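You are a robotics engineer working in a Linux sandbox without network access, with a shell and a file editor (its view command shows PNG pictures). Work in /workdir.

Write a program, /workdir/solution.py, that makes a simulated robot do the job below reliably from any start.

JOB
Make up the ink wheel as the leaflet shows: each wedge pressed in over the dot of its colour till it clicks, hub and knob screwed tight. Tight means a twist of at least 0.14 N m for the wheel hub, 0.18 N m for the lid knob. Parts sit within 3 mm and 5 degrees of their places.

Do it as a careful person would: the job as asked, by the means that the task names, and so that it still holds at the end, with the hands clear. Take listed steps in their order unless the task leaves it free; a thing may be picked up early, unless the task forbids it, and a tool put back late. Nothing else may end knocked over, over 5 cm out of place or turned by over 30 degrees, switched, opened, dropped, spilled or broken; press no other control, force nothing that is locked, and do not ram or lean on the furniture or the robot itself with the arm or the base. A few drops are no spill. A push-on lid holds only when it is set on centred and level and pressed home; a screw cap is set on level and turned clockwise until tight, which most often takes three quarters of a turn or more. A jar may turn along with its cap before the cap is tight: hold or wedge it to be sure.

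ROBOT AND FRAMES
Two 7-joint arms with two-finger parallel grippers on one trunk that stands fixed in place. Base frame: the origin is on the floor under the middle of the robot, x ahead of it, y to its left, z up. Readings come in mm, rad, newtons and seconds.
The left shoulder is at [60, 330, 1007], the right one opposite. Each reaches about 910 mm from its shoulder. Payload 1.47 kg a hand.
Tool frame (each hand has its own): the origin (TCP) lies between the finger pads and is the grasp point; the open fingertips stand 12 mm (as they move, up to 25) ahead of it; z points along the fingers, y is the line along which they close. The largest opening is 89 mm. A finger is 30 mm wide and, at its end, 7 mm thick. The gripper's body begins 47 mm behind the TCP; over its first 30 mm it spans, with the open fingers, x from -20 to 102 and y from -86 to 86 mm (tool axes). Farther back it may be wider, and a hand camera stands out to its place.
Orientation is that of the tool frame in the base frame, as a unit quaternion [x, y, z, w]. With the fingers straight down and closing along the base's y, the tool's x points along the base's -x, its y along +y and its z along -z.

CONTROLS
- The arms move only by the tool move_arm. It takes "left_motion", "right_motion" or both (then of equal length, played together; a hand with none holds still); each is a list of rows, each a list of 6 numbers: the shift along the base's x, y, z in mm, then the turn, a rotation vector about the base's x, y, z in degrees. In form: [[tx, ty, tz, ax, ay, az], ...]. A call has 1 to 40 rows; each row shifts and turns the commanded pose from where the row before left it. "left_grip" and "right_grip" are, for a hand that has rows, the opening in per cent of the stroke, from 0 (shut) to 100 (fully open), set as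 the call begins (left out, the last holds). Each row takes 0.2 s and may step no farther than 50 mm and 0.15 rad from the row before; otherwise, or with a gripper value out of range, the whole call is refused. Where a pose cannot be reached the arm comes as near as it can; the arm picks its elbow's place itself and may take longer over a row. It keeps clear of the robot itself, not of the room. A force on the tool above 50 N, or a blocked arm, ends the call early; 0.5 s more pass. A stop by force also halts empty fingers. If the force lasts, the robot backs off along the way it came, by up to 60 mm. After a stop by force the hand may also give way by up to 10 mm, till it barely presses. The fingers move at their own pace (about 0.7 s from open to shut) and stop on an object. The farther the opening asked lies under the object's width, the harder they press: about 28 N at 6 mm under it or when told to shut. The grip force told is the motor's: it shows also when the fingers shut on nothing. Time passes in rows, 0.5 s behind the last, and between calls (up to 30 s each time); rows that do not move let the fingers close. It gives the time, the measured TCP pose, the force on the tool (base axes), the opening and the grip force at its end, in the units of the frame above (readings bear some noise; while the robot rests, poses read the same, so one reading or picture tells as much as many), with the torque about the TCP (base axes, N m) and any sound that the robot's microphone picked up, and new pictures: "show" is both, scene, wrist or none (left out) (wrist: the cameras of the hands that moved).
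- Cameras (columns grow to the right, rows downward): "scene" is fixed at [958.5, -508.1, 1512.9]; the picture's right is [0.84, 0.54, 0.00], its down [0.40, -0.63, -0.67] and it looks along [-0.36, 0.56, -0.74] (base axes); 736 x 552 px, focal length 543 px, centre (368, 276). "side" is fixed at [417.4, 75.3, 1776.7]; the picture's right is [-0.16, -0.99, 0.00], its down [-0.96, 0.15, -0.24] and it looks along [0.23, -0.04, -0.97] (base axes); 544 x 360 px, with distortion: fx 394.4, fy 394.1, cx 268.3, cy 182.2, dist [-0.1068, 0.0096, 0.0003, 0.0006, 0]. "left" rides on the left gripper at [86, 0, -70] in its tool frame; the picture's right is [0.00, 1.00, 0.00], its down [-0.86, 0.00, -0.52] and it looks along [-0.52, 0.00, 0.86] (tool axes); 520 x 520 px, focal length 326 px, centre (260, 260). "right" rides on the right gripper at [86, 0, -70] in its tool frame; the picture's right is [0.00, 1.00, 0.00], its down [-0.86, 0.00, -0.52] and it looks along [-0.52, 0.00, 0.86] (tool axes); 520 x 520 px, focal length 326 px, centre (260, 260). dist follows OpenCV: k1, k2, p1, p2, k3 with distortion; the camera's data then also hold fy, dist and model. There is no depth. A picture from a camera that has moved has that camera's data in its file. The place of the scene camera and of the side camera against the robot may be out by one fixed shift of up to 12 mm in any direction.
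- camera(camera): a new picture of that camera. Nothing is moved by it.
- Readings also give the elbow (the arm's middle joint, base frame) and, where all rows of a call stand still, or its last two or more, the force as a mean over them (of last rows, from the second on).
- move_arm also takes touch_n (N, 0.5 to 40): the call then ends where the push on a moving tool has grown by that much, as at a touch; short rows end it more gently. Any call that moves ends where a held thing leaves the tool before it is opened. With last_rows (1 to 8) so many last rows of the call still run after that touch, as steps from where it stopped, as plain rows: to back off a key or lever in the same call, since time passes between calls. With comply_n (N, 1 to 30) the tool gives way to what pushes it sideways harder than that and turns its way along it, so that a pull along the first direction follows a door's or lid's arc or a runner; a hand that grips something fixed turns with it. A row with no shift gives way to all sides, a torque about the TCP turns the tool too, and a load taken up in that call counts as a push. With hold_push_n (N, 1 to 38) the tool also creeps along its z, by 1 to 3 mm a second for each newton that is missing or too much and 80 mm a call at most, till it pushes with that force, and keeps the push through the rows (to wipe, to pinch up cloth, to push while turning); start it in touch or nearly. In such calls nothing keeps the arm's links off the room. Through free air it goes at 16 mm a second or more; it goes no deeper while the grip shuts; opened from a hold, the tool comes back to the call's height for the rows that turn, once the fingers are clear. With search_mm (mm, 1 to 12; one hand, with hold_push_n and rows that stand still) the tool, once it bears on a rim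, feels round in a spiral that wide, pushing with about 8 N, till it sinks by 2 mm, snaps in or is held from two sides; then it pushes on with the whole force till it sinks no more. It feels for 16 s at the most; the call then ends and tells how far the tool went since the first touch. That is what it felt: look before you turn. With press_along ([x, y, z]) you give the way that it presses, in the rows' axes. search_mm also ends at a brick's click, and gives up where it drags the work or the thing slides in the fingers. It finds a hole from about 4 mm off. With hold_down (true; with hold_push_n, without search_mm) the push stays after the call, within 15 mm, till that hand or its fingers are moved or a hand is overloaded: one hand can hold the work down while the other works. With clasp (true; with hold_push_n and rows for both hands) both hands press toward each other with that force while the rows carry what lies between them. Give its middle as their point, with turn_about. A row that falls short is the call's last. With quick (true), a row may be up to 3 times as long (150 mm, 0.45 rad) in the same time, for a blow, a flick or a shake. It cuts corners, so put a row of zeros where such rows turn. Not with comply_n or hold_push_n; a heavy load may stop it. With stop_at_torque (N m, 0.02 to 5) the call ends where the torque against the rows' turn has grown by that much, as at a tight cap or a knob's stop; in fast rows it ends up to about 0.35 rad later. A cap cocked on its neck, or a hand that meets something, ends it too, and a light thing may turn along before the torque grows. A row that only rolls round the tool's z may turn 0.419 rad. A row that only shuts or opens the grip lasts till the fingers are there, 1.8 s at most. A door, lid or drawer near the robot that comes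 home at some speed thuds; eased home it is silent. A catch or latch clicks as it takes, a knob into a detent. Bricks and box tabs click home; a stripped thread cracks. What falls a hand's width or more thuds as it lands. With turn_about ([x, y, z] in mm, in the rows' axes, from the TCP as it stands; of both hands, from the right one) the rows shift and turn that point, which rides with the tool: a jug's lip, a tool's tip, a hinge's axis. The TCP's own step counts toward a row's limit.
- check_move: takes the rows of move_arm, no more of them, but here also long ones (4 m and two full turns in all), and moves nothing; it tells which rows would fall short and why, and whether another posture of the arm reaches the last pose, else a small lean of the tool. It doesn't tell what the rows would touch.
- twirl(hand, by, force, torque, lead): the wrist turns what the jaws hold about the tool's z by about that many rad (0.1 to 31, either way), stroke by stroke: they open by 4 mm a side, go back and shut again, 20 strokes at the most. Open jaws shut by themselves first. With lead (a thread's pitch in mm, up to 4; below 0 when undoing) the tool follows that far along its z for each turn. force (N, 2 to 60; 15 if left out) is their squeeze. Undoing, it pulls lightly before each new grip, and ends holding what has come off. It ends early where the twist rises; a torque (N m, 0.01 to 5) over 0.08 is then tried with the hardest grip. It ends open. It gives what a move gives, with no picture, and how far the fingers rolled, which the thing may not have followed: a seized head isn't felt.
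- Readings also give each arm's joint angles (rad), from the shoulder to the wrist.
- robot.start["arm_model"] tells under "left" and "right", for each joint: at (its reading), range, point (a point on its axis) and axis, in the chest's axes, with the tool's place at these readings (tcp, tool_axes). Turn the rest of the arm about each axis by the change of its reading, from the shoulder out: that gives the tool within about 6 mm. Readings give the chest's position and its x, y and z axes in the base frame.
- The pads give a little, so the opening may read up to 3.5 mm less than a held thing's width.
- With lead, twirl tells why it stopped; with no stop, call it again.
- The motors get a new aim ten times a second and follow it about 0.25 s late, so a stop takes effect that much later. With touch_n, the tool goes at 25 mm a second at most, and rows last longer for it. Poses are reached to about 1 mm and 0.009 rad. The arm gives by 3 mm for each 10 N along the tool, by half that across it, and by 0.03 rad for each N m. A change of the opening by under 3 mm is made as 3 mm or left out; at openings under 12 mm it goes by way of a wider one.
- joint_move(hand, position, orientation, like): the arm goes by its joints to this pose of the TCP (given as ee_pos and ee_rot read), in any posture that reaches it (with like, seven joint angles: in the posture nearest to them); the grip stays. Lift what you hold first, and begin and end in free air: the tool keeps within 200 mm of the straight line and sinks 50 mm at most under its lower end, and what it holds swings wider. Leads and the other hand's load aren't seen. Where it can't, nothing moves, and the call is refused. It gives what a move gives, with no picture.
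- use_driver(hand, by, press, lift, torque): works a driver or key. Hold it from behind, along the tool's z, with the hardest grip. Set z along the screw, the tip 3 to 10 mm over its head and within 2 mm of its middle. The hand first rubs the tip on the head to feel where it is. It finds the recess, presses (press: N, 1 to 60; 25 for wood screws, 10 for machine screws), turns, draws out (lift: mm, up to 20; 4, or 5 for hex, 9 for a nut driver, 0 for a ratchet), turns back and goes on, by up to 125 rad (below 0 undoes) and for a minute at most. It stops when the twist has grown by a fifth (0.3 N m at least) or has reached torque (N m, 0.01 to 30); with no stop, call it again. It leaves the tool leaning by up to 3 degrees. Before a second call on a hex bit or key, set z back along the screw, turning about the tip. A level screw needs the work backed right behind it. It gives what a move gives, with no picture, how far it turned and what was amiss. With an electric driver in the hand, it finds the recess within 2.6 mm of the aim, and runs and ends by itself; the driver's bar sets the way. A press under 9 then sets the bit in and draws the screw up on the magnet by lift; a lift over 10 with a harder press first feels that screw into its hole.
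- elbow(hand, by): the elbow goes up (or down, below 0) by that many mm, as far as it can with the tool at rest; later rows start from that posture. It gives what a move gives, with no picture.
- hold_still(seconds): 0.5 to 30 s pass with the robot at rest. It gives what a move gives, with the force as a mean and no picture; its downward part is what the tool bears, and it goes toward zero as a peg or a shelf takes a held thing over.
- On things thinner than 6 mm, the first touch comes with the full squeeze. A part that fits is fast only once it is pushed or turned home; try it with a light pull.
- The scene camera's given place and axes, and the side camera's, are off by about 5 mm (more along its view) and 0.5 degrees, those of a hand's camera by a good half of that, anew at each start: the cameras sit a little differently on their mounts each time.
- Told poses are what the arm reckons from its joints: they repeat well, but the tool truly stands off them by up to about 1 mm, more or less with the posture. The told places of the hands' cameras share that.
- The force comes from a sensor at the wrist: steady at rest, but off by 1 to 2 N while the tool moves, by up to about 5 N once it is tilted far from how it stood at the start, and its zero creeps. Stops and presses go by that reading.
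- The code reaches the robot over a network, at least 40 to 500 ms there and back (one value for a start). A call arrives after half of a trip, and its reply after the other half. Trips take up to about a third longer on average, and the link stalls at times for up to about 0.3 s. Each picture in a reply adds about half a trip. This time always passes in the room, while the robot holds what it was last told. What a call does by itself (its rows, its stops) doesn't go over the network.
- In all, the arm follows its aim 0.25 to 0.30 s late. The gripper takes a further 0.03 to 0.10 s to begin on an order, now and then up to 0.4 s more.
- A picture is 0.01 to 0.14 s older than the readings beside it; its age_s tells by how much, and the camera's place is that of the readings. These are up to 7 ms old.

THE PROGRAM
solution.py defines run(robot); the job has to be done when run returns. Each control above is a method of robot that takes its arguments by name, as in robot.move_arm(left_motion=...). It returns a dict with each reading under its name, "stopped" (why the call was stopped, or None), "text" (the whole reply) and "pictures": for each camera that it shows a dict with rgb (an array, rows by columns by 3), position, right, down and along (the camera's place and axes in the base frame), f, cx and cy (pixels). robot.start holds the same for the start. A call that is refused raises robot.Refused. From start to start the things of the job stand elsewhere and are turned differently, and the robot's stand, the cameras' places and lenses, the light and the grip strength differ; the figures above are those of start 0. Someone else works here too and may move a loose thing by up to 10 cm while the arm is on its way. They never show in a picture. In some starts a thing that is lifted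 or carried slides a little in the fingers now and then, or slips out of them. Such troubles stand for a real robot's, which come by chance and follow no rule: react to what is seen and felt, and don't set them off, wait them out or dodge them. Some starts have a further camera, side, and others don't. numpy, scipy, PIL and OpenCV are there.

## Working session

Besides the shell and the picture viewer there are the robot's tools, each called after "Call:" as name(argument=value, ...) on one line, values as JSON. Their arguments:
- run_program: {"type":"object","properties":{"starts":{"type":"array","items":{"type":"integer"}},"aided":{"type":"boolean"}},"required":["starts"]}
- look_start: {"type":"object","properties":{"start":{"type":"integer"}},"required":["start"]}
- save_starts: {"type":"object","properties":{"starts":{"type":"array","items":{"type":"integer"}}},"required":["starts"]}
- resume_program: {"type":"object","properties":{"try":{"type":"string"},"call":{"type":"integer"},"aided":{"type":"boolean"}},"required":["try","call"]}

Start 0 reads:
clock: 0.0
left_ee_pos: [408.1, 218.2, 1078.0]
left_ee_rot: [0.001, 1.0, -0.001, 0.001]
left_contact_force: [0.0, 0.0, 0.0]
left_torque: [0.0, 0.0, 0.0]
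left_finger_gap: 88.9
left_grip_force: 0.1
left_joint angles: [0.644, -0.401, -0.267, 2.101, -0.103, 1.428, -2.73]
left_elbow: [14.2, 382.0, 1297.0]
right_ee_pos: [437.2, -151.5, 1043.6]
right_ee_rot: [0.0, 1.0, 0.0, -0.001]
right_contact_force: [0.0, 0.0, 0.0]
right_torque: [0.0, 0.0, 0.0]
right_finger_gap: 88.9
right_grip_force: 0.1
right_joint angles: [1.452, -0.347, -0.867, 2.033, -0.269, 1.347, -2.466]
right_elbow: [91.9, -402.0, 1293.8]
chest position: [-0.1, 0.1, 1007.0]
chest axes: [[1.0, -0.0002, 0.0], [0.0002, 1.0, 0.0], [0.0, 0.0, 1.0]]
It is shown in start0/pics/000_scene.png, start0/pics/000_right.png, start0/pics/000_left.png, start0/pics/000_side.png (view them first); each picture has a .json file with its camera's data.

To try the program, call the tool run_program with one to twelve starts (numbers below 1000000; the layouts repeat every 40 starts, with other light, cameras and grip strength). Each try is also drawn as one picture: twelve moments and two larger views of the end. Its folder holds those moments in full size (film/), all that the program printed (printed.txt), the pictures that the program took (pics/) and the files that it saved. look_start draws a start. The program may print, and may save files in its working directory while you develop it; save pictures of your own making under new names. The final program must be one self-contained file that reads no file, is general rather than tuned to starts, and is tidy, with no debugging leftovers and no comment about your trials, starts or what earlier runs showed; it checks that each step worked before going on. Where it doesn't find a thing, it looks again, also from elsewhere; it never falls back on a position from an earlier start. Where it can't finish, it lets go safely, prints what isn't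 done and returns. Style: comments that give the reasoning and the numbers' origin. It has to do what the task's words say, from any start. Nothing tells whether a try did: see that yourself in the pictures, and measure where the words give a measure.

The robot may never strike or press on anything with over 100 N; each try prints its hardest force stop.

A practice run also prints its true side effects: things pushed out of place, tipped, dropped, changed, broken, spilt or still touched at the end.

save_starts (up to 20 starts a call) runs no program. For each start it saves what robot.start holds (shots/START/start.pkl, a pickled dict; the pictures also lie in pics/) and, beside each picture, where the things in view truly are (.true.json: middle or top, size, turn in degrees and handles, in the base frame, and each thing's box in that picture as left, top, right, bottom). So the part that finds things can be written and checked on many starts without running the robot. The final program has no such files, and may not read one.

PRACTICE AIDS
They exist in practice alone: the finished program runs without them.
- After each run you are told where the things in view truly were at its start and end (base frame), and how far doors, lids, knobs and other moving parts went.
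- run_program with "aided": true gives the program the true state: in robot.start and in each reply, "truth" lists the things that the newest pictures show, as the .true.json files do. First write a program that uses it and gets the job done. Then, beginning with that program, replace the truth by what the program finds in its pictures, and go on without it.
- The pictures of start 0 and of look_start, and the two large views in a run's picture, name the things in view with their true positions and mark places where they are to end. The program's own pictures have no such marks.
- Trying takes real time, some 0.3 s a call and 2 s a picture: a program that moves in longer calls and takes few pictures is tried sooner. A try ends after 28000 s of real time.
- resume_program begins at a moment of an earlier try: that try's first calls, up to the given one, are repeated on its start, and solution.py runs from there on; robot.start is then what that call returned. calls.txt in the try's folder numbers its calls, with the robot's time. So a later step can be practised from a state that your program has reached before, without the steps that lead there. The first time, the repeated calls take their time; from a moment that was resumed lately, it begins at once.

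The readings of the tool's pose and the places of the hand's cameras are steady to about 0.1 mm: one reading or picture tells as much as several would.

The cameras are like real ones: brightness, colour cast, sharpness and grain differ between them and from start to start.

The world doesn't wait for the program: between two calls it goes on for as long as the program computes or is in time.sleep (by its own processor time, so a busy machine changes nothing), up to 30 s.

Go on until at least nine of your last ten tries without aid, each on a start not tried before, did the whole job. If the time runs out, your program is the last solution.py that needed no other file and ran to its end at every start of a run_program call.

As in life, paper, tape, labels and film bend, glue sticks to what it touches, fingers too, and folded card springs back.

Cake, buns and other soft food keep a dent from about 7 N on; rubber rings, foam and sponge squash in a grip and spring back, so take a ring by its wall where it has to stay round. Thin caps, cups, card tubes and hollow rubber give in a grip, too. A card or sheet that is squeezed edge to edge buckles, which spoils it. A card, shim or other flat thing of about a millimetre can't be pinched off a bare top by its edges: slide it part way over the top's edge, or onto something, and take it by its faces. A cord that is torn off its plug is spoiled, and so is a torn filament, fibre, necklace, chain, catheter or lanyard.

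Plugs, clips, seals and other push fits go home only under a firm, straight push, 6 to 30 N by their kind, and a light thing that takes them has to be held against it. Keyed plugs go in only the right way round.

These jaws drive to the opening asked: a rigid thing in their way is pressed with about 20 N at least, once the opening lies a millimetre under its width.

```bash
cd /workdir; ls -laR . | head -50; cat start0/pics/*.json | head -150; nproc; free -g
```

```text
.:
total 16
drwxr-xr-x  4 agent agent 4096 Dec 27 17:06 .
drwxr-xr-x 22 root  root  4096 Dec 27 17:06 ..
drwxr-xr-x  2 agent agent 4096 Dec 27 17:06 pics
drwxr-xr-x  3 agent agent 4096 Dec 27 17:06 start0

./pics:
total 8
drwxr-xr-x 2 agent agent 4096 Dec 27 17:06 .
drwxr-xr-x 4 agent agent 4096 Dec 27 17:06 ..

./start0:
total 12
drwxr-xr-x 3 agent agent 4096 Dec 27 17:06 .
drwxr-xr-x 4 agent agent 4096 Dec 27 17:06 ..
drwxr-xr-x 2 agent agent 4096 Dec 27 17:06 pics

./start0/pics:
total 1624
drwxr-xr-x 2 agent agent   4096 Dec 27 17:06 .
drwxr-xr-x 3 agent agent   4096 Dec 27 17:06 ..
-rw-r--r-- 1 agent agent    195 Jan  1  1970 000_left.json
-rw-r--r-- 1 agent agent 366757 Jan  1  1970 000_left.png
-rw-r--r-- 1 agent agent    192 Jan  1  1970 000_right.json
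-rw-r--r-- 1 agent agent 367665 Jan  1  1970 000_right.png
-rw-r--r-- 1 agent agent    194 Jan  1  1970 000_scene.json
-rw-r--r-- 1 agent agent 595308 Jan  1  1970 000_scene.png
-rw-r--r-- 1 agent agent    274 Jan  1  1970 000_side.json
-rw-r--r-- 1 agent agent 301429 Jan  1  1970 000_side.png
{"position": [321.9, 217.4, 1147.6], "right": [0.0012, 1.0, -0.0012], "down": [0.8552, -0.0004, 0.5184], "along": [0.5184, -0.0016, -0.8552], "f": 326.2, "cx": 260.0, "cy": 260.0, "age_s": 0.027}{"position": [351.3, -151.9, 1113.5], "right": [0.0002, 1.0, 0.0], "down": [0.8564, -0.0001, 0.5162], "along": [0.5162, -0.0001, -0.8564], "f": 326.2, "cx": 260.0, "cy": 260.0, "age_s": 0.046}{"position": [958.5, -508.1, 1512.9], "right": [0.8401, 0.5424, 0.0], "down": [0.4036, -0.6251, -0.6682], "along": [-0.3624, 0.5613, -0.744], "f": 543.0, "cx": 368.0, "cy": 276.0, "age_s": 0.06}{"position": [417.4, 75.3, 1776.7], "right": [-0.1553, -0.9879, 0.0], "down": [-0.9595, 0.1508, -0.2378], "along": [0.2349, -0.0369, -0.9713], "f": 394.4, "cx": 268.3, "cy": 182.2, "fy": 394.1, "dist": [-0.1068, 0.0096, 0.0003, 0.0006, 0], "model": "radial", "age_s": 0.052}2
               total        used        free      shared  buff/cache   available
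Mem:               3           0           3           0           0           3
Swap:              0           0           0
```

View /workdir/start0/pics/000_scene.png

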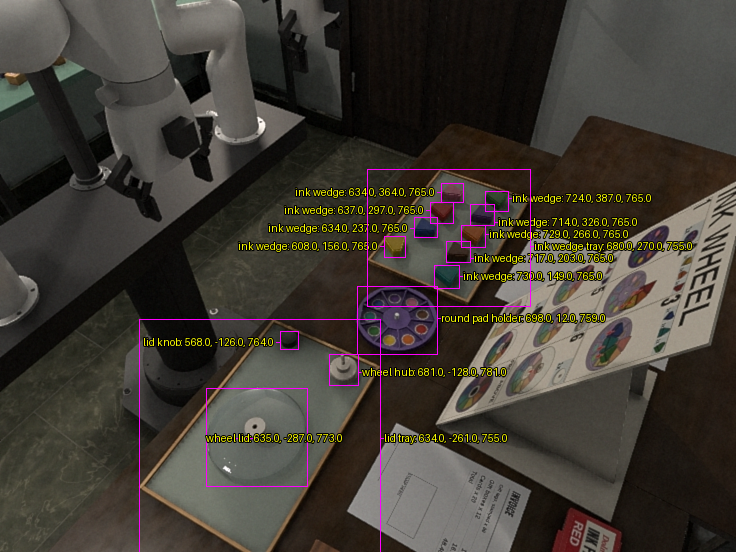

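View /workdir/start0/pics/000_right.png

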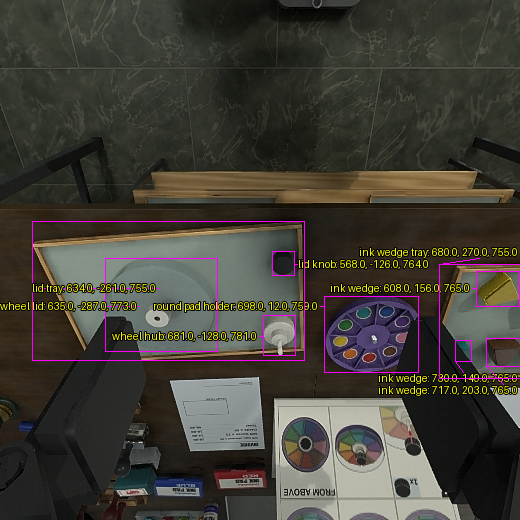

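View /workdir/start0/pics/000_left.png

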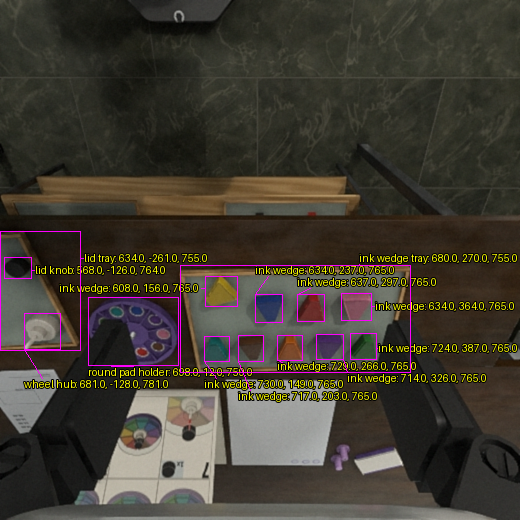

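View /workdir/start0/pics/000_side.png

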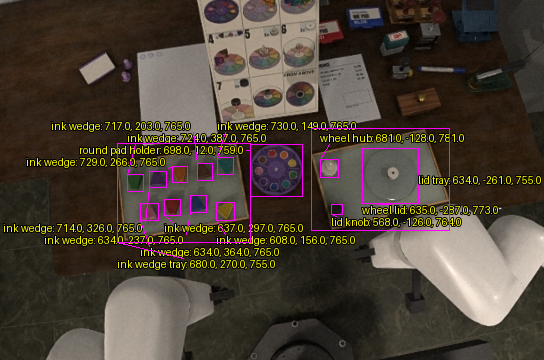

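Call:
save_starts(starts=[0,1,2,3,4,5,6,7,8,9,10,11,12,13,14,15,16,17,18,19])

```text
shots/0: start.pkl, pics/000_scene.true.json, pics/000_right.true.json, pics/000_left.true.json, pics/000_side.true.json
shots/1: start.pkl, pics/000_scene.true.json, pics/000_right.true.json, pics/000_left.true.json, pics/000_side.true.json
shots/2: start.pkl, pics/000_scene.true.json, pics/000_right.true.json, pics/000_left.true.json, pics/000_side.true.json
shots/3: start.pkl, pics/000_scene.true.json, pics/000_right.true.json, pics/000_left.true.json, pics/000_side.true.json
shots/4: start.pkl, pics/000_scene.true.json, pics/000_right.true.json, pics/000_left.true.json, pics/000_side.true.json
shots/5: start.pkl, pics/000_scene.true.json, pics/000_right.true.json, pics/000_left.true.json, pics/000_side.true.json
shots/6: start.pkl, pics/000_scene.true.json, pics/000_right.true.json, pics/000_left.true.json, pics/000_side.true.json
shots/7: start.pkl, pics/000_scene.true.json, pics/000_right.true.json, pics/000_left.true.json, pics/000_side.true.json
shots/8: start.pkl, pics/000_scene.true.json, pics/000_right.true.json, pics/000_left.true.json, pics/000_side.true.json
shots/9: start.pkl, pics/000_scene.true.json, pics/000_right.true.json, pics/000_left.true.json, pics/000_side.true.json
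shots/10: start.pkl, pics/000_scene.true.json, pics/000_right.true.json, pics/000_left.true.json, pics/000_side.true.json
shots/11: start.pkl, pics/000_scene.true.json, pics/000_right.true.json, pics/000_left.true.json, pics/000_side.true.json
shots/12: start.pkl, pics/000_scene.true.json, pics/000_right.true.json, pics/000_left.true.json, pics/000_side.true.json
shots/13: start.pkl, pics/000_scene.true.json, pics/000_right.true.json, pics/000_left.true.json, pics/000_side.true.json
shots/14: start.pkl, pics/000_scene.true.json, pics/000_right.true.json, pics/000_left.true.json, pics/000_side.true.json
shots/15: start.pkl, pics/000_scene.true.json, pics/000_right.true.json, pics/000_left.true.json, pics/000_side.true.json
shots/16: start.pkl, pics/000_scene.true.json, pics/000_right.true.json, pics/000_left.true.json, pics/000_side.true.json
shots/17: start.pkl, pics/000_scene.true.json, pics/000_right.true.json, pics/000_left.true.json, pics/000_side.true.json
shots/18: start.pkl, pics/000_scene.true.json, pics/000_right.true.json, pics/000_left.true.json, pics/000_side.true.json
shots/19: start.pkl, pics/000_scene.true.json, pics/000_right.true.json, pics/000_left.true.json, pics/000_side.true.json
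```

```bash
cd /workdir; ls shots/0 shots/0/pics; cat shots/0/pics/000_scene.true.json; echo; python3 -c "
import pickle
d=pickle.load(open('shots/0/start.pkl','rb'))
for k,v in d.items():
    if k=='pictures':
        for c,p in v.items(): print(c,{a:(b if a!='rgb' else b.shape) for a,b in p.items()})
    else: print(k,repr(v))
"; python3 --version; python3 -c "import cv2,scipy,numpy;print(cv2.__version__,scipy.__version__,numpy.__version__)"; pip list 2>/dev/null
```

```text
shots/0:
pics
start.pkl

shots/0/pics:
000_left.json
000_left.png
000_left.true.json
000_right.json
000_right.png
000_right.true.json
000_scene.json
000_scene.png
000_scene.true.json
000_side.json
000_side.png
000_side.true.json
{"time_s": 0.0, "things": [{"name": "round pad holder", "centre": [698.0, 12.0, 759.0], "size": [140.0, 141.0, 19.0], "yaw": -85.0, "tilt": 0, "foot_top_z": [750.0, 769.0], "box": [357, 286, 437, 354]}, {"name": "ink wedge", "centre": [637.0, 297.0, 765.0], "size": [42.0, 38.0, 20.0], "yaw": -93.0, "tilt": 0, "foot_top_z": [755.0, 775.0], "box": [430, 202, 453, 223]}, {"name": "ink wedge", "centre": [729.0, 266.0, 765.0], "size": [46.0, 47.0, 20.0], "yaw": -48.0, "tilt": 0, "foot_top_z": [755.0, 775.0], "box": [461, 225, 485, 247]}, {"name": "ink wedge", "centre": [608.0, 156.0, 765.0], "size": [42.0, 41.0, 20.0], "yaw": 117.0, "tilt": 0, "foot_top_z": [755.0, 775.0], "box": [384, 236, 405, 257]}, {"name": "ink wedge", "centre": [724.0, 387.0, 765.0], "size": [47.0, 43.0, 20.0], "yaw": 27.0, "tilt": 0, "foot_top_z": [755.0, 775.0], "box": [485, 191, 508, 211]}, {"name": "ink wedge", "centre": [730.0, 149.0, 765.0], "size": [39.0, 45.0, 20.0], "yaw": 72.0, "tilt": 0, "foot_top_z": [755.0, 775.0], "box": [434, 265, 459, 288]}, {"name": "ink wedge", "centre": [634.0, 237.0,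 765.0], "size": [39.0, 45.0, 20.0], "yaw": -63.0, "tilt": 0, "foot_top_z": [755.0, 775.0], "box": [414, 217, 437, 237]}, {"name": "ink wedge", "centre": [714.0, 326.0, 765.0], "size": [47.0, 43.0, 20.0], "yaw": -33.0, "tilt": 0, "foot_top_z": [755.0, 775.0], "box": [470, 204, 494, 225]}, {"name": "ink wedge", "centre": [634.0, 364.0, 765.0], "size": [42.0, 41.0, 20.0], "yaw": 12.0, "tilt": 0, "foot_top_z": [755.0, 775.0], "box": [441, 183, 463, 202]}, {"name": "ink wedge", "centre": [717.0, 203.0, 765.0], "size": [46.0, 47.0, 20.0], "yaw": 57.0, "tilt": 0, "foot_top_z": [755.0, 775.0], "box": [446, 241, 470, 262]}, {"name": "wheel lid", "centre": [635.0, -287.0, 773.0], "size": [145.0, 143.0, 35.0], "yaw": -86.0, "tilt": 0, "foot_top_z": [755.0, 790.0], "box": [206, 388, 307, 486]}, {"name": "wheel hub", "centre": [681.0, -128.0, 781.0], "size": [45.0, 45.0, 53.0], "yaw": 154.0, "tilt": 0, "foot_top_z": [755.0, 808.0], "box": [329, 354, 358, 385]}, {"name": "lid knob", "centre": [568.0, -126.0, 764.0], "size": [28.0, 28.0, 18.0], "yaw": 79.0, "tilt": 0, "foot_top_z": [755.0, 773.0], "box": [280, 331, 298, 349]}, {"name": "lid tray", "centre": [634.0, -261.0, 755.0], "size": [330.0, 210.0, 10.0], "yaw": -86.0, "tilt": 0, "foot_top_z": [750.0, 760.0], "box": [139, 319, 380, 552]}, {"name": "ink wedge tray", "centre": [680.0, 270.0, 755.0], "size": [330.0, 210.0, 10.0], "yaw": -88.0, "tilt": 0, "foot_top_z": [750.0, 760.0], "box": [367, 169, 530, 306]}]}
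stopped None
text 'clock: 0.0\nleft_ee_pos: [408.1, 218.2, 1078.0]\nleft_ee_rot: [0.001, 1.0, -0.001, 0.001]\nleft_contact_force: [0.0, 0.0, 0.0]\nleft_torque: [0.0, 0.0, 0.0]\nleft_finger_gap: 88.9\nleft_grip_force: 0.1\nleft_joint angles: [0.644, -0.401, -0.267, 2.101, -0.103, 1.428, -2.73]\nleft_elbow: [14.2, 382.0, 1297.0]\nright_ee_pos: [437.2, -151.5, 1043.6]\nright_ee_rot: [0.0, 1.0, 0.0, -0.001]\nright_contact_force: [0.0, 0.0, 0.0]\nright_torque: [0.0, 0.0, 0.0]\nright_finger_gap: 88.9\nright_grip_force: 0.1\nright_joint angles: [1.452, -0.347, -0.867, 2.033, -0.269, 1.347, -2.466]\nright_elbow: [91.9, -402.0, 1293.8]\nchest position: [-0.1, 0.1, 1007.0]\nchest axes: [[1.0, -0.0002, 0.0], [0.0002, 1.0, 0.0], [0.0, 0.0, 1.0]]'
clock 0.0
left_ee_pos [408.1, 218.2, 1078.0]
left_ee_rot [0.001, 1.0, -0.001, 0.001]
left_contact_force [0.0, 0.0, 0.0]
left_torque [0.0, 0.0, 0.0]
left_finger_gap 88.9
left_grip_force 0.1
left_joint angles [0.644, -0.401, -0.267, 2.101, -0.103, 1.428, -2.73]
left_elbow [14.2, 382.0, 1297.0]
right_ee_pos [437.2, -151.5, 1043.6]
right_ee_rot [0.0, 1.0, 0.0, -0.001]
right_contact_force [0.0, 0.0, 0.0]
right_torque [0.0, 0.0, 0.0]
right_finger_gap 88.9
right_grip_force 0.1
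right_joint angles [1.452, -0.347, -0.867, 2.033, -0.269, 1.347, -2.466]
right_elbow [91.9, -402.0, 1293.8]
chest position [-0.1, 0.1, 1007.0]
chest axes [[1.0, -0.0002, 0.0], [0.0002, 1.0, 0.0], [0.0, 0.0, 1.0]]
scene {'position': array([ 958.5, -508.1, 1512.9]), 'right': array([0.8401, 0.5424, 0.    ]), 'down': array([ 0.4036, -0.6251, -0.6682]), 'along': array([-0.3624,  0.5613, -0.744 ]), 'f': 543.0, 'cx': 368.0, 'cy': 276.0, 'age_s': 0.06, 'rgb': (552, 736, 3)}
right {'position': array([ 351.3, -151.9, 1113.5]), 'right': array([2.e-04, 1.e+00, 0.e+00]), 'down': array([ 8.564e-01, -1.000e-04,  5.162e-01]), 'along': array([ 5.162e-01, -1.000e-04, -8.564e-01]), 'f': 326.2, 'cx': 260.0, 'cy': 260.0, 'age_s': 0.046, 'rgb': (520, 520, 3)}
left {'position': array([ 321.9,  217.4, 1147.6]), 'right': array([ 0.0012,  1.    , -0.0012]), 'down': array([ 8.552e-01, -4.000e-04,  5.184e-01]), 'along': array([ 0.5184, -0.0016, -0.8552]), 'f': 326.2, 'cx': 260.0, 'cy': 260.0, 'age_s': 0.027, 'rgb': (520, 520, 3)}
side {'position': array([ 417.4,   75.3, 1776.7]), 'right': array([-0.1553, -0.9879,  0.    ]), 'down': array([-0.9595,  0.1508, -0.2378]), 'along': array([ 0.2349, -0.0369, -0.9713]), 'f': 394.4, 'cx': 268.3, 'cy': 182.2, 'fy': 394.1, 'dist': array([-0.1068,  0.0096,  0.0003,  0.0006,  0.    ]), 'model': 'radial', 'age_s': 0.052, 'rgb': (360, 544, 3)}
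arm_model {'left': {'at': [0.6435, -0.40055, -0.26634, 2.1012, -0.10332, 1.42698, -2.73022], 'range': [[-3.05433, 3.05433], [-2.02458, 2.05949], [-3.05433, 3.05433], [-0.05236, 3.15905], [-3.05433, 3.05433], [-1.65806, 3.10669], [-3.05433, 3.05433]], 'point': [[60.0, 330.0, 0.0], [60.0, 330.0, 0.0], [-31.4, 398.6, 269.8], [14.2, 381.6, 289.6], [338.1, 248.8, 317.4], [338.1, 248.8, 317.4], [407.9, 218.2, 220.6]], 'axis': [[0.0, 0.0, -1.0], [0.6001, 0.8, 0.0], [0.312, -0.234, -0.9208], [0.385, 0.9172, -0.1026], [-0.907, 0.3966, 0.1414], [0.4005, 0.9163, -0.0005], [-0.0016, 0.0013, 1.0]], 'slides': [False, False, False, False, False, False, False], 'tcp': [408.1, 218.0, 70.8], 'tool_axes': [[-1.0, 0.0007, -0.0016], [0.0007, 1.0, -0.0013], [0.0016, -0.0013, -1.0]]}, 'right': {'at': [1.45211, -0.34732, -0.86795, 2.03331, -0.2693, 1.34722, -2.46563], 'range': [[-3.05433, 3.05433], [-2.02458, 2.05949], [-3.05433, 3.05433], [-0.05236, 3.15905], [-3.05433, 3.05433], [-1.65806, 3.10669], [-3.05433, 3.05433]], 'point': [[60.0, -330.0, 0.0], [60.0, -330.0, 0.0], [48.2, -429.0, 275.5], [91.7, -402.1, 287.1], [378.1, -198.9, 283.6], [378.1, -198.9, 283.6], [437.3, -151.4, 186.6]], 'axis': [[0.0, 0.0, 1.0], [-0.993, 0.1184, 0.0], [-0.0403, -0.3381, 0.9403], [-0.5568, 0.789, 0.2598], [0.7605, 0.61, -0.2226], [-0.6257, 0.7801, 0.0004], [-0.001, -0.0003, -1.0]], 'slides': [False, False, False, False, False, False, False], 'tcp': [437.1, -151.4, 36.8], 'tool_axes': [[-1.0, 0.0, 0.001], [0.0, 1.0, -0.0003], [-0.001, -0.0003, -1.0]]}}
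Python 3.13.15
4.12.0 1.16.1 2.3.5
```

Call:
save_starts(starts=[20,21,22,23,24,25,26,27,28,29,30,31,32,33,34,35,36,37,38,39])

```text
shots/20: start.pkl, pics/000_scene.true.json, pics/000_right.true.json, pics/000_left.true.json, pics/000_side.true.json
shots/21: start.pkl, pics/000_scene.true.json, pics/000_right.true.json, pics/000_left.true.json, pics/000_side.true.json
shots/22: start.pkl, pics/000_scene.true.json, pics/000_right.true.json, pics/000_left.true.json, pics/000_side.true.json
shots/23: start.pkl, pics/000_scene.true.json, pics/000_right.true.json, pics/000_left.true.json, pics/000_side.true.json
shots/24: start.pkl, pics/000_scene.true.json, pics/000_right.true.json, pics/000_left.true.json, pics/000_side.true.json
shots/25: start.pkl, pics/000_scene.true.json, pics/000_right.true.json, pics/000_left.true.json, pics/000_side.true.json
shots/26: start.pkl, pics/000_scene.true.json, pics/000_right.true.json, pics/000_left.true.json, pics/000_side.true.json
shots/27: start.pkl, pics/000_scene.true.json, pics/000_right.true.json, pics/000_left.true.json, pics/000_side.true.json
shots/28: start.pkl, pics/000_scene.true.json, pics/000_right.true.json, pics/000_left.true.json, pics/000_side.true.json
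shots/29: start.pkl, pics/000_scene.true.json, pics/000_right.true.json, pics/000_left.true.json, pics/000_side.true.json
shots/30: start.pkl, pics/000_scene.true.json, pics/000_right.true.json, pics/000_left.true.json, pics/000_side.true.json
shots/31: start.pkl, pics/000_scene.true.json, pics/000_right.true.json, pics/000_left.true.json, pics/000_side.true.json
shots/32: start.pkl, pics/000_scene.true.json, pics/000_right.true.json, pics/000_left.true.json, pics/000_side.true.json
shots/33: start.pkl, pics/000_scene.true.json, pics/000_right.true.json, pics/000_left.true.json, pics/000_side.true.json
shots/34: start.pkl, pics/000_scene.true.json, pics/000_right.true.json, pics/000_left.true.json, pics/000_side.true.json
shots/35: start.pkl, pics/000_scene.true.json, pics/000_right.true.json, pics/000_left.true.json, pics/000_side.true.json
shots/36: start.pkl, pics/000_scene.true.json, pics/000_right.true.json, pics/000_left.true.json, pics/000_side.true.json
shots/37: start.pkl, pics/000_scene.true.json, pics/000_right.true.json, pics/000_left.true.json, pics/000_side.true.json
shots/38: start.pkl, pics/000_scene.true.json, pics/000_right.true.json, pics/000_left.true.json, pics/000_side.true.json
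shots/39: start.pkl, pics/000_scene.true.json, pics/000_right.true.json, pics/000_left.true.json, pics/000_side.true.json
```

```bash
cd /workdir; mkdir -p v; cat > mont.py <<'E'
import cv2,numpy as np,sys
def mont(ims,cols,out,scale=1.0,labels=None):
    h=max(i.shape[0] for i in ims);w=max(i.shape[1] for i in ims)
    rows=(len(ims)+cols-1)//cols
    M=np.zeros((rows*h,cols*w,3),np.uint8)
    for k,i in enumerate(ims):
        i=i.copy()
        if labels: cv2.putText(i,str(labels[k]),(4,20),0,0.7,(0,255,255),2)
        M[k//cols*h:k//cols*h+i.shape[0],k%cols*w:k%cols*w+i.shape[1]]=i
    if scale!=1: M=cv2.resize(M,None,fx=scale,fy=scale,interpolation=cv2.INTER_AREA if scale<1 else cv2.INTER_CUBIC)
    cv2.imwrite(out,M)
E
python3 -c "
from mont import *
import json
mont([cv2.imread(f'shots/{s}/pics/000_scene.png') for s in range(1,13)],3,'v/a.png',0.85,list(range(1,13)))
import os,pickle
for s in range(40):
    T={}
    for c in ['scene','left','right','side']:
        f=f'shots/{s}/pics/000_{c}.true.json'
        if os.path.exists(f):
            for t in json.load(open(f))['things']:
                T[(t['name'],tuple(t['centre']))]=t
    d=pickle.load(open(f'shots/{s}/start.pkl','rb'))
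    print(s,'side' in d['pictures'],d['chest position'],sum(k[0]=='ink wedge' for k in T),' '.join('%s:%s/%d'%(k[0].replace('round pad ','').replace('ink ','').replace('wheel ','').replace('lid knob','knob'),','.join(str(int(x)) for x in k[1]),t['yaw']) for k,t in T.items() if k[0]!='ink wedge'))
"
```

```text
0 True [-0.1, 0.1, 1007.0] 9 holder:698,12,759/-85 lid:635,-287,773/-86 hub:681,-128,781/154 knob:568,-126,764/79 lid tray:634,-261,755/-86 wedge tray:680,270,755/-88
1 True [0.1, -0.1, 1006.9] 9 holder:615,-38,759/-96 lid:613,-343,773/-89 hub:656,-219,781/-59 knob:582,-166,764/79 wedge tray:590,230,755/-95 lid tray:612,-308,755/-89
2 True [0.1, 0.1, 1007.1] 9 holder:744,-14,759/5 lid:667,-315,773/-12 hub:662,-162,781/5 knob:605,-155,764/166 lid tray:640,-285,755/-87
3 True [-0.2, -0.0, 1007.0] 9 holder:732,-63,759/-155 lid:649,-381,773/-94 hub:679,-225,781/-46 knob:616,-233,764/-94 lid tray:651,-346,755/-94
4 True [0.1, -0.2, 1007.1] 9 holder:737,-137,759/75 lid:646,-451,773/-111 hub:671,-309,781/-152 knob:586,-273,764/132 lid tray:656,-412,755/-85 wedge tray:661,157,755/-92
5 True [-0.1, 0.1, 1007.0] 9 holder:677,-5,759/-116 lid:619,-362,773/-100 hub:692,-210,781/-92 knob:629,-199,764/174 lid tray:647,-319,755/-92
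6 True [-0.2, -0.0, 1007.1] 9 holder:638,-8,759/85 lid:579,-327,773/164 hub:629,-180,781/-93 knob:550,-194,764/-82 wedge tray:606,286,755/-98 lid tray:602,-295,755/-91
7 True [-0.0, -0.1, 1007.0] 9 holder:638,-100,759/-95 lid:567,-400,773/2 hub:651,-240,781/-55 knob:575,-235,764/-76 wedge tray:654,202,755/-87 lid tray:598,-370,755/-96
8 True [0.0, 0.0, 1006.9] 9 holder:674,-56,759/0 lid:596,-394,773/-91 hub:641,-250,781/-91 knob:565,-222,764/177 wedge tray:608,252,755/-80 lid tray:597,-359,755/-91
9 True [0.1, 0.0, 1007.2] 9 holder:582,-100,759/120 lid:595,-436,773/-25 hub:661,-282,781/-89 knob:600,-300,764/55 wedge tray:598,204,755/-89 lid tray:620,-392,755/-89
10 True [-0.2, -0.1, 1007.1] 9 holder:669,2,759/-174 lid:586,-343,773/138 hub:631,-166,781/-83 knob:501,-155,764/66 lid tray:603,-280,755/-83 wedge tray:595,303,755/-88
11 True [-0.0, 0.1, 1006.9] 9 holder:731,-104,759/106 lid:682,-463,773/158 hub:744,-271,781/-88 knob:691,-312,764/67 lid tray:706,-382,755/-88
12 True [0.0, 0.1, 1007.1] 9 holder:633,-32,759/-74 lid:534,-405,773/179 hub:608,-214,781/-48 knob:520,-264,764/62 wedge tray:524,272,755/-90 lid tray:561,-346,755/-94 leaflet:880,-45,943/-90
13 True [-0.2, -0.0, 1006.9] 9 holder:738,74,759/11 lid:684,-271,773/-66 hub:718,-67,781/-20 knob:626,-120,764/149 lid tray:704,-195,755/-89
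14 True [0.0, -0.0, 1007.0] 9 holder:690,95,759/-164 lid:611,-294,773/168 hub:680,-125,781/99 knob:547,-141,764/-115 lid tray:636,-257,755/-87
15 True [-0.1, -0.2, 1007.0] 9 holder:722,-61,759/85 lid:690,-377,773/-92 hub:765,-238,781/143 knob:703,-208,764/-122 wedge tray:705,232,755/-82Traceback (most recent call last):
  File "<string>", line 14, in <module>
    print(s,'side' in d['pictures'],d['chest position'],sum(k[0]=='ink wedge' for k in T),' '.join('%s:%s/%d'%(k[0].replace('round pad ','').replace('ink ','').replace('wheel ','').replace('lid knob','knob'),','.join(str(int(x)) for x in k[1]),t['yaw']) for k,t in T.items() if k[0]!='ink wedge'))
                                                                                          ~~~~~~~~^^^^^^^^^^^^^^^^^^^^^^^^^^^^^^^^^^^^^^^^^^^^^^^^^^^^^^^^^^^^^^^^^^^^^^^^^^^^^^^^^^^^^^^^^^^^^^^^^^^^^^^^^^^^^^^^^^^^^^^^^^^^^^^^^^^^^^^^^^^^^^^^^^^^^^^^^^^^^^^^^^^^^^^^^^^^^^^^^^^^^^^^^^^^^^^^^^^^^^
  File "<string>", line 14, in <genexpr>
    print(s,'side' in d['pictures'],d['chest position'],sum(k[0]=='ink wedge' for k in T),' '.join('%s:%s/%d'%(k[0].replace('round pad ','').replace('ink ','').replace('wheel ','').replace('lid knob','knob'),','.join(str(int(x)) for x in k[1]),t['yaw']) for k,t in T.items() if k[0]!='ink wedge'))
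                                                                                                                                                                                                                                                    ~^^^^^^^
KeyError: 'yaw'
```

View /workdir/v/a.png

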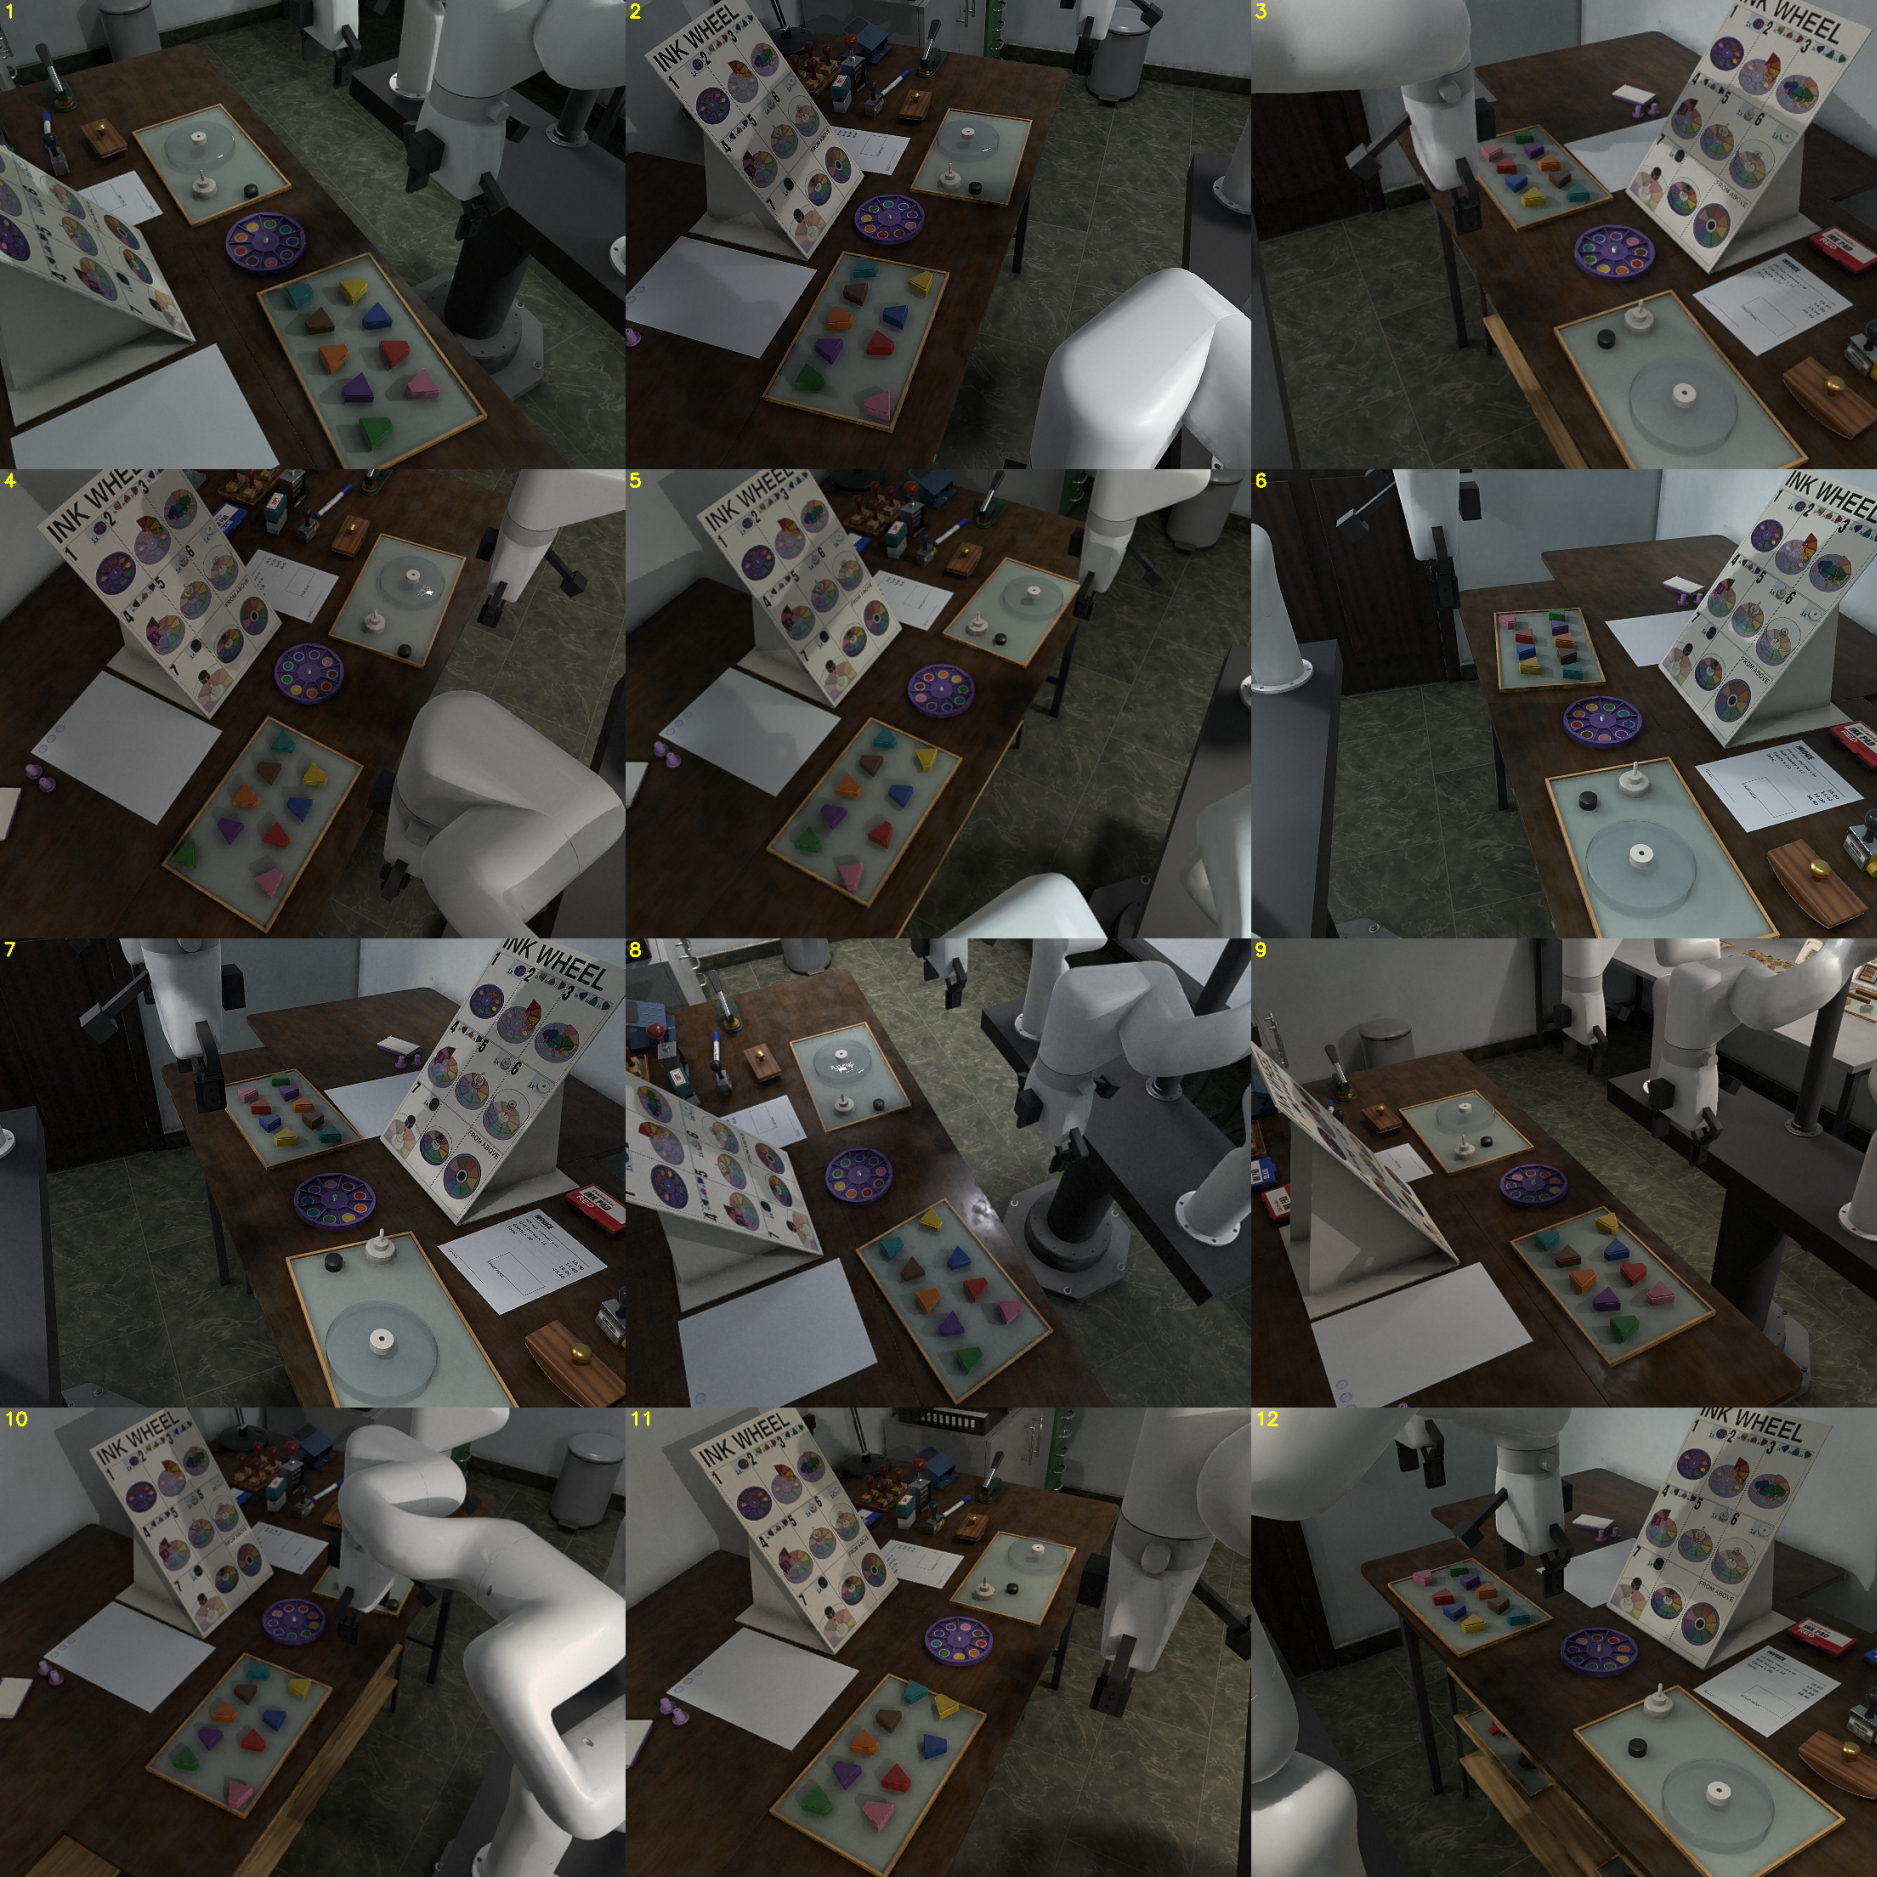

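```bash
cd /workdir; cat > truth.py <<'E'
import json,os,pickle,numpy as np
def things(s):
    T={}
    for c in ['scene','left','right','side']:
        f=f'/workdir/shots/{s}/pics/000_{c}.true.json'
        if os.path.exists(f):
            for t in json.load(open(f))['things']:
                T[(t['name'],tuple(t.get('centre',t.get('top',[]))))]=t
    return list(T.values())
def start(s): return pickle.load(open(f'/workdir/shots/{s}/start.pkl','rb'))
E
python3 -c "
from truth import *
names=set()
for s in range(40):
    T=things(s); d=start(s)
    for t in T: names.add(t['name'])
    W=np.array([t['centre'] for t in T if t['name']=='ink wedge'])
    D=np.linalg.norm(W[:,None]-W[None],axis=2)+np.eye(len(W))*999
    print(s,'side' in d['pictures'],len(W),W.min(0)[:2],W.max(0)[:2],'%.0f'%D.min(),' '.join('%s:%s/%s'%(t['name'].replace('round pad ','').replace('ink ','').replace('wheel ','').replace('lid knob','knob'),','.join(str(int(x)) for x in t.get('centre',[])),t.get('yaw')) for t in T if t['name']!='ink wedge' and 'tray' not in t['name']), d['left_ee_pos'],d['right_ee_pos'])
print(names)
print([t for t in things(12) if t['name']=='leaflet'])
print([t for t in things(16) if 'yaw' not in t])
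"; python3 -c "
from mont import *
mont([cv2.imread(f'shots/{s}/pics/000_scene.png') for s in range(13,40)],5,'v/a.png',0.53,list(range(13,40)))"
```

```text
0 True 9 [608. 149.] [730. 387.] 56 holder:698,12,759/-85.0 lid:635,-287,773/-86.0 hub:681,-128,781/154.0 knob:568,-126,764/79.0 [408.1, 218.2, 1078.0] [437.2, -151.5, 1043.6]
1 True 9 [541. 104.] [648. 341.] 55 holder:615,-38,759/-96.0 lid:613,-343,773/-89.0 hub:656,-219,781/-59.0 knob:582,-166,764/79.0 [485.2, 223.3, 1000.7] [447.9, -115.6, 1014.4]
2 True 9 [602. 139.] [734. 398.] 57 holder:744,-14,759/5.0 lid:667,-315,773/-12.0 hub:662,-162,781/5.0 knob:605,-155,764/166.0 [326.2, 629.1, 1017.2] [424.9, -182.6, 1080.9]
3 True 9 [660. 120.] [755. 358.] 55 holder:732,-63,759/-155.0 lid:649,-381,773/-94.0 hub:679,-225,781/-46.0 knob:616,-233,764/-94.0 [342.1, 614.1, 1016.0] [436.8, -153.1, 1026.4]
4 True 9 [599.  33.] [744. 289.] 56 holder:737,-137,759/75.0 lid:646,-451,773/-111.0 hub:671,-309,781/-152.0 knob:586,-273,764/132.0 [426.3, 181.9, 1057.2] [455.5, -279.9, 986.9]
5 True 9 [604. 170.] [712. 430.] 56 holder:677,-5,759/-116.0 lid:619,-362,773/-100.0 hub:692,-210,781/-92.0 knob:629,-199,764/174.0 [321.0, 634.4, 1031.5] [441.7, -137.6, 1006.7]
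6 True 9 [551. 157.] [670. 398.] 56 holder:638,-8,759/85.0 lid:579,-327,773/164.0 hub:629,-180,781/-93.0 knob:550,-194,764/-82.0 [414.2, 206.2, 1063.2] [385.5, -70.2, 1074.7]
7 True 9 [604.  83.] [707. 321.] 56 holder:638,-100,759/-95.0 lid:567,-400,773/2.0 hub:651,-240,781/-55.0 knob:575,-235,764/-76.0 [423.8, 185.6, 1066.2] [421.0, -192.7, 1084.3]
8 True 9 [528. 115.] [675. 374.] 56 holder:674,-56,759/0.0 lid:596,-394,773/-91.0 hub:641,-250,781/-91.0 knob:565,-222,764/177.0 [424.7, 184.1, 1018.3] [418.2, -198.1, 1049.4]
9 True 9 [526.  82.] [647. 321.] 56 holder:582,-100,759/120.0 lid:595,-436,773/-25.0 hub:661,-282,781/-89.0 knob:600,-300,764/55.0 [473.2, 211.5, 992.8] [437.6, -152.8, 988.2]
10 True 9 [512. 168.] [646. 437.] 57 holder:669,2,759/-174.0 lid:586,-343,773/138.0 hub:631,-166,781/-83.0 knob:501,-155,764/66.0 [386.5, 253.3, 1096.4] [449.6, -109.9, 1016.3]
11 True 9 [660.  67.] [770. 327.] 62 holder:731,-104,759/106.0 lid:682,-463,773/158.0 hub:744,-271,781/-88.0 knob:691,-312,764/67.0 [415.0, 202.8, 1092.6] [419.6, -196.5, 1023.4]
12 True 9 [477. 150.] [572. 401.] 55 holder:633,-32,759/-74.0 lid:534,-405,773/179.0 hub:608,-214,781/-48.0 knob:520,-264,764/62.0 leaflet:880,-45,943/-90.0 [426.8, 179.7, 1074.7] [451.6, -102.0, 1003.7]
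13 True 9 [658. 216.] [767. 480.] 56 holder:738,74,759/11.0 lid:684,-271,773/-66.0 hub:718,-67,781/-20.0 knob:626,-120,764/149.0 [293.8, 655.9, 1044.8] [449.6, -109.6, 1049.2]
14 True 9 [591. 262.] [723. 500.] 57 holder:690,95,759/-164.0 lid:611,-294,773/168.0 hub:680,-125,781/99.0 knob:547,-141,764/-115.0 [277.7, 666.3, 1076.2] [389.3, -41.8, 1049.7]
15 True 9 [649.  94.] [767. 354.] 56 holder:722,-61,759/85.0 lid:690,-377,773/-92.0 hub:765,-238,781/143.0 knob:703,-208,764/-122.0 [481.0, 232.8, 1010.4] [376.3, -108.7, 1075.1]
16 True 9 [521.  59.] [646. 309.] 56 holder:594,-102,759/-87.0 lid:537,-418,773/-86.0 hub:551,-296,781/-134.0 knob:447,-317,764/-96.0 invoice:805,-325,750/None [367.7, 134.9, 1078.7] [455.5, -244.7, 998.0]
17 True 9 [637. 206.] [772. 445.] 57 holder:735,-17,759/24.0 lid:683,-365,773/18.0 hub:746,-194,781/-93.0 knob:686,-204,764/157.0 [316.9, 637.0, 1049.1] [454.6, -85.5, 1028.9]
18 True 9 [490. 108.] [618. 355.] 55 holder:609,-66,759/2.0 lid:531,-448,773/-111.0 hub:602,-268,781/21.0 knob:497,-248,764/-93.0 rocker blotter:730,-465,778/-84.0 invoice:805,-275,750/None [364.6, 142.1, 1083.1] [557.4, -285.3, 1000.4]
19 True 9 [657. 144.] [754. 383.] 56 holder:635,-10,759/-171.0 lid:666,-371,773/101.0 hub:592,-173,781/-20.0 knob:624,-235,764/-101.0 [386.2, 255.0, 1095.7] [438.5, -148.5, 1066.6]
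20 True 9 [573. 109.] [706. 363.] 55 holder:635,-40,759/-78.0 lid:609,-370,773/-79.0 hub:623,-224,781/135.0 knob:544,-196,764/-58.0 [437.4, 263.0, 1005.5] [428.5, -174.2, 1033.7]
21 True 9 [588. 202.] [694. 450.] 56 holder:726,26,759/104.0 lid:669,-368,773/15.0 hub:709,-241,781/-88.0 knob:654,-207,764/-66.0 [371.8, 275.4, 1086.6] [451.1, -103.6, 1051.2]
22 True 9 [449.  18.] [602. 273.] 56 holder:554,-130,759/-99.0 lid:549,-459,773/-95.0 hub:630,-337,781/-12.0 knob:486,-342,764/160.0 [441.7, 137.3, 989.4] [405.0, -225.0, 1060.9]
23 True 9 [552. 168.] [684. 428.] 55 holder:684,9,759/-54.0 lid:664,-332,773/-86.0 hub:692,-201,781/-96.0 knob:628,-185,764/106.0 [411.1, 212.9, 1042.6] [434.2, -160.2, 1054.2]
24 True 9 [483. 238.] [633. 496.] 57 holder:551,76,759/-100.0 lid:555,-303,773/37.0 hub:564,-104,781/-170.0 knob:464,-117,764/-105.0 invoice:805,-175,750/None [496.5, 437.2, 1017.3] [457.0, -69.8, 986.8]
25 True 9 [657. 169.] [778. 406.] 56 holder:691,-54,759/25.0 lid:740,-381,773/-98.0 hub:749,-238,781/109.0 knob:623,-263,764/132.0 [393.6, 243.0, 1079.2] [371.7, -122.7, 1078.3]
26 True 9 [441. 108.] [626. 408.] 56 holder:619,3,759/-13.0 lid:582,-388,773/171.0 hub:549,-176,781/-80.0 knob:515,-249,764/101.0 [385.0, 257.0, 1057.3] [448.3, -115.6, 1015.9]
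27 True 9 [617. 152.] [764. 464.] 62 holder:656,-45,759/-72.0 lid:615,-388,773/-55.0 hub:655,-209,781/-71.0 knob:561,-202,764/177.0 [426.1, 181.5, 1029.7] [429.3, -173.1, 1043.9]
28 True 9 [579.  21.] [729. 259.] 56 holder:697,-146,759/167.0 lid:654,-403,773/-5.0 hub:674,-281,781/-62.0 knob:582,-277,764/-20.0 [452.9, 96.3, 1046.7] [476.8, -238.0, 1000.3]
29 True 9 [617. 162.] [739. 421.] 56 holder:699,-3,759/86.0 lid:707,-318,773/99.0 hub:738,-163,781/-30.0 knob:584,-258,759/112.0 [443.2, 297.8, 1024.8] [435.4, -158.6, 1038.7]
30 True 9 [496. 128.] [642. 409.] 62 holder:639,-73,759/-103.0 lid:537,-444,773/-35.0 hub:597,-269,781/-32.0 knob:463,-271,764/-147.0 [421.2, 191.7, 1072.7] [432.7, -163.3, 1004.5]
31 True 9 [612. 187.] [732. 446.] 56 holder:683,41,759/-23.0 lid:650,-309,773/-88.0 hub:723,-171,781/-3.0 knob:573,-203,764/-175.0 [389.0, 249.9, 1092.3] [452.6, -96.2, 987.0]
32 True 9 [556. 125.] [724. 404.] 56 holder:649,-60,759/-107.0 lid:601,-425,773/-13.0 hub:659,-272,781/-3.0 knob:517,-262,764/31.0 [406.2, 223.5, 1026.7] [428.3, -176.1, 1031.4]
33 True 9 [639. 241.] [750. 478.] 56 holder:697,51,759/-99.0 lid:710,-311,773/-115.0 hub:739,-122,781/23.0 knob:665,-171,764/-100.0 [291.7, 656.7, 1062.7] [460.1, -51.3, 1003.3]
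34 True 9 [554. 102.] [707. 349.] 56 holder:635,-73,759/24.0 lid:602,-450,773/-175.0 hub:542,-310,781/77.0 knob:489,-476,764/-17.0 [449.6, 669.3, 1036.2] [420.5, -192.7, 1069.3]
35 True 9 [615. 172.] [793. 463.] 62 holder:714,26,759/-5.0 lid:718,-297,773/-88.0 hub:726,-125,781/161.0 knob:628,-140,764/-155.0 [303.5, 648.3, 1074.7] [527.7, -97.3, 993.8]
36 True 9 [570. 103.] [702. 365.] 57 holder:691,-43,759/-72.0 lid:636,-405,773/125.0 hub:651,-212,781/-115.0 knob:557,-240,764/-52.0 [341.4, 614.5, 1042.7] [441.7, -137.5, 1017.5]
37 True 9 [591. 205.] [739. 459.] 56 holder:705,24,759/-88.0 lid:662,-341,773/131.0 hub:735,-166,781/-158.0 knob:676,-190,764/-18.0 [474.7, 314.6, 1011.9] [387.5, -56.1, 1086.3]
38 True 9 [628. 211.] [740. 449.] 56 holder:703,28,759/-97.0 lid:613,-340,773/-167.0 hub:713,-175,781/163.0 knob:571,-209,764/178.0 [306.6, 646.1, 1080.3] [378.4, -99.6, 1070.7]
39 True 9 [549.  75.] [680. 326.] 55 holder:714,-81,759/-162.0 lid:648,-458,773/50.0 hub:639,-278,781/95.0 knob:581,-309,764/17.0 [420.3, 194.2, 1049.7] [369.1, -130.6, 1085.3]
{'invoice', 'ink wheel leaflet', 'wheel hub', 'ink wedge', 'round pad holder', 'lid tray', 'rocker blotter', 'wheel lid', 'ink wedge tray', 'lid knob'}
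[]
[{'name': 'invoice', 'centre': [805.0, -325.0, 750.0], 'corners': [[914.0, -394.0, 750.0], [906.0, -246.0, 750.0], [696.0, -257.0, 750.0], [704.0, -405.0, 750.0]], 'top_z': 750.0, 'own_corners': [[696.0, -257.0, 750.0], [704.0, -405.0, 750.0], [914.0, -394.0, 750.0], [906.0, -246.0, 750.0]], 'lies_open': 1.0, 'box': [270, 52, 343, 127]}]
```

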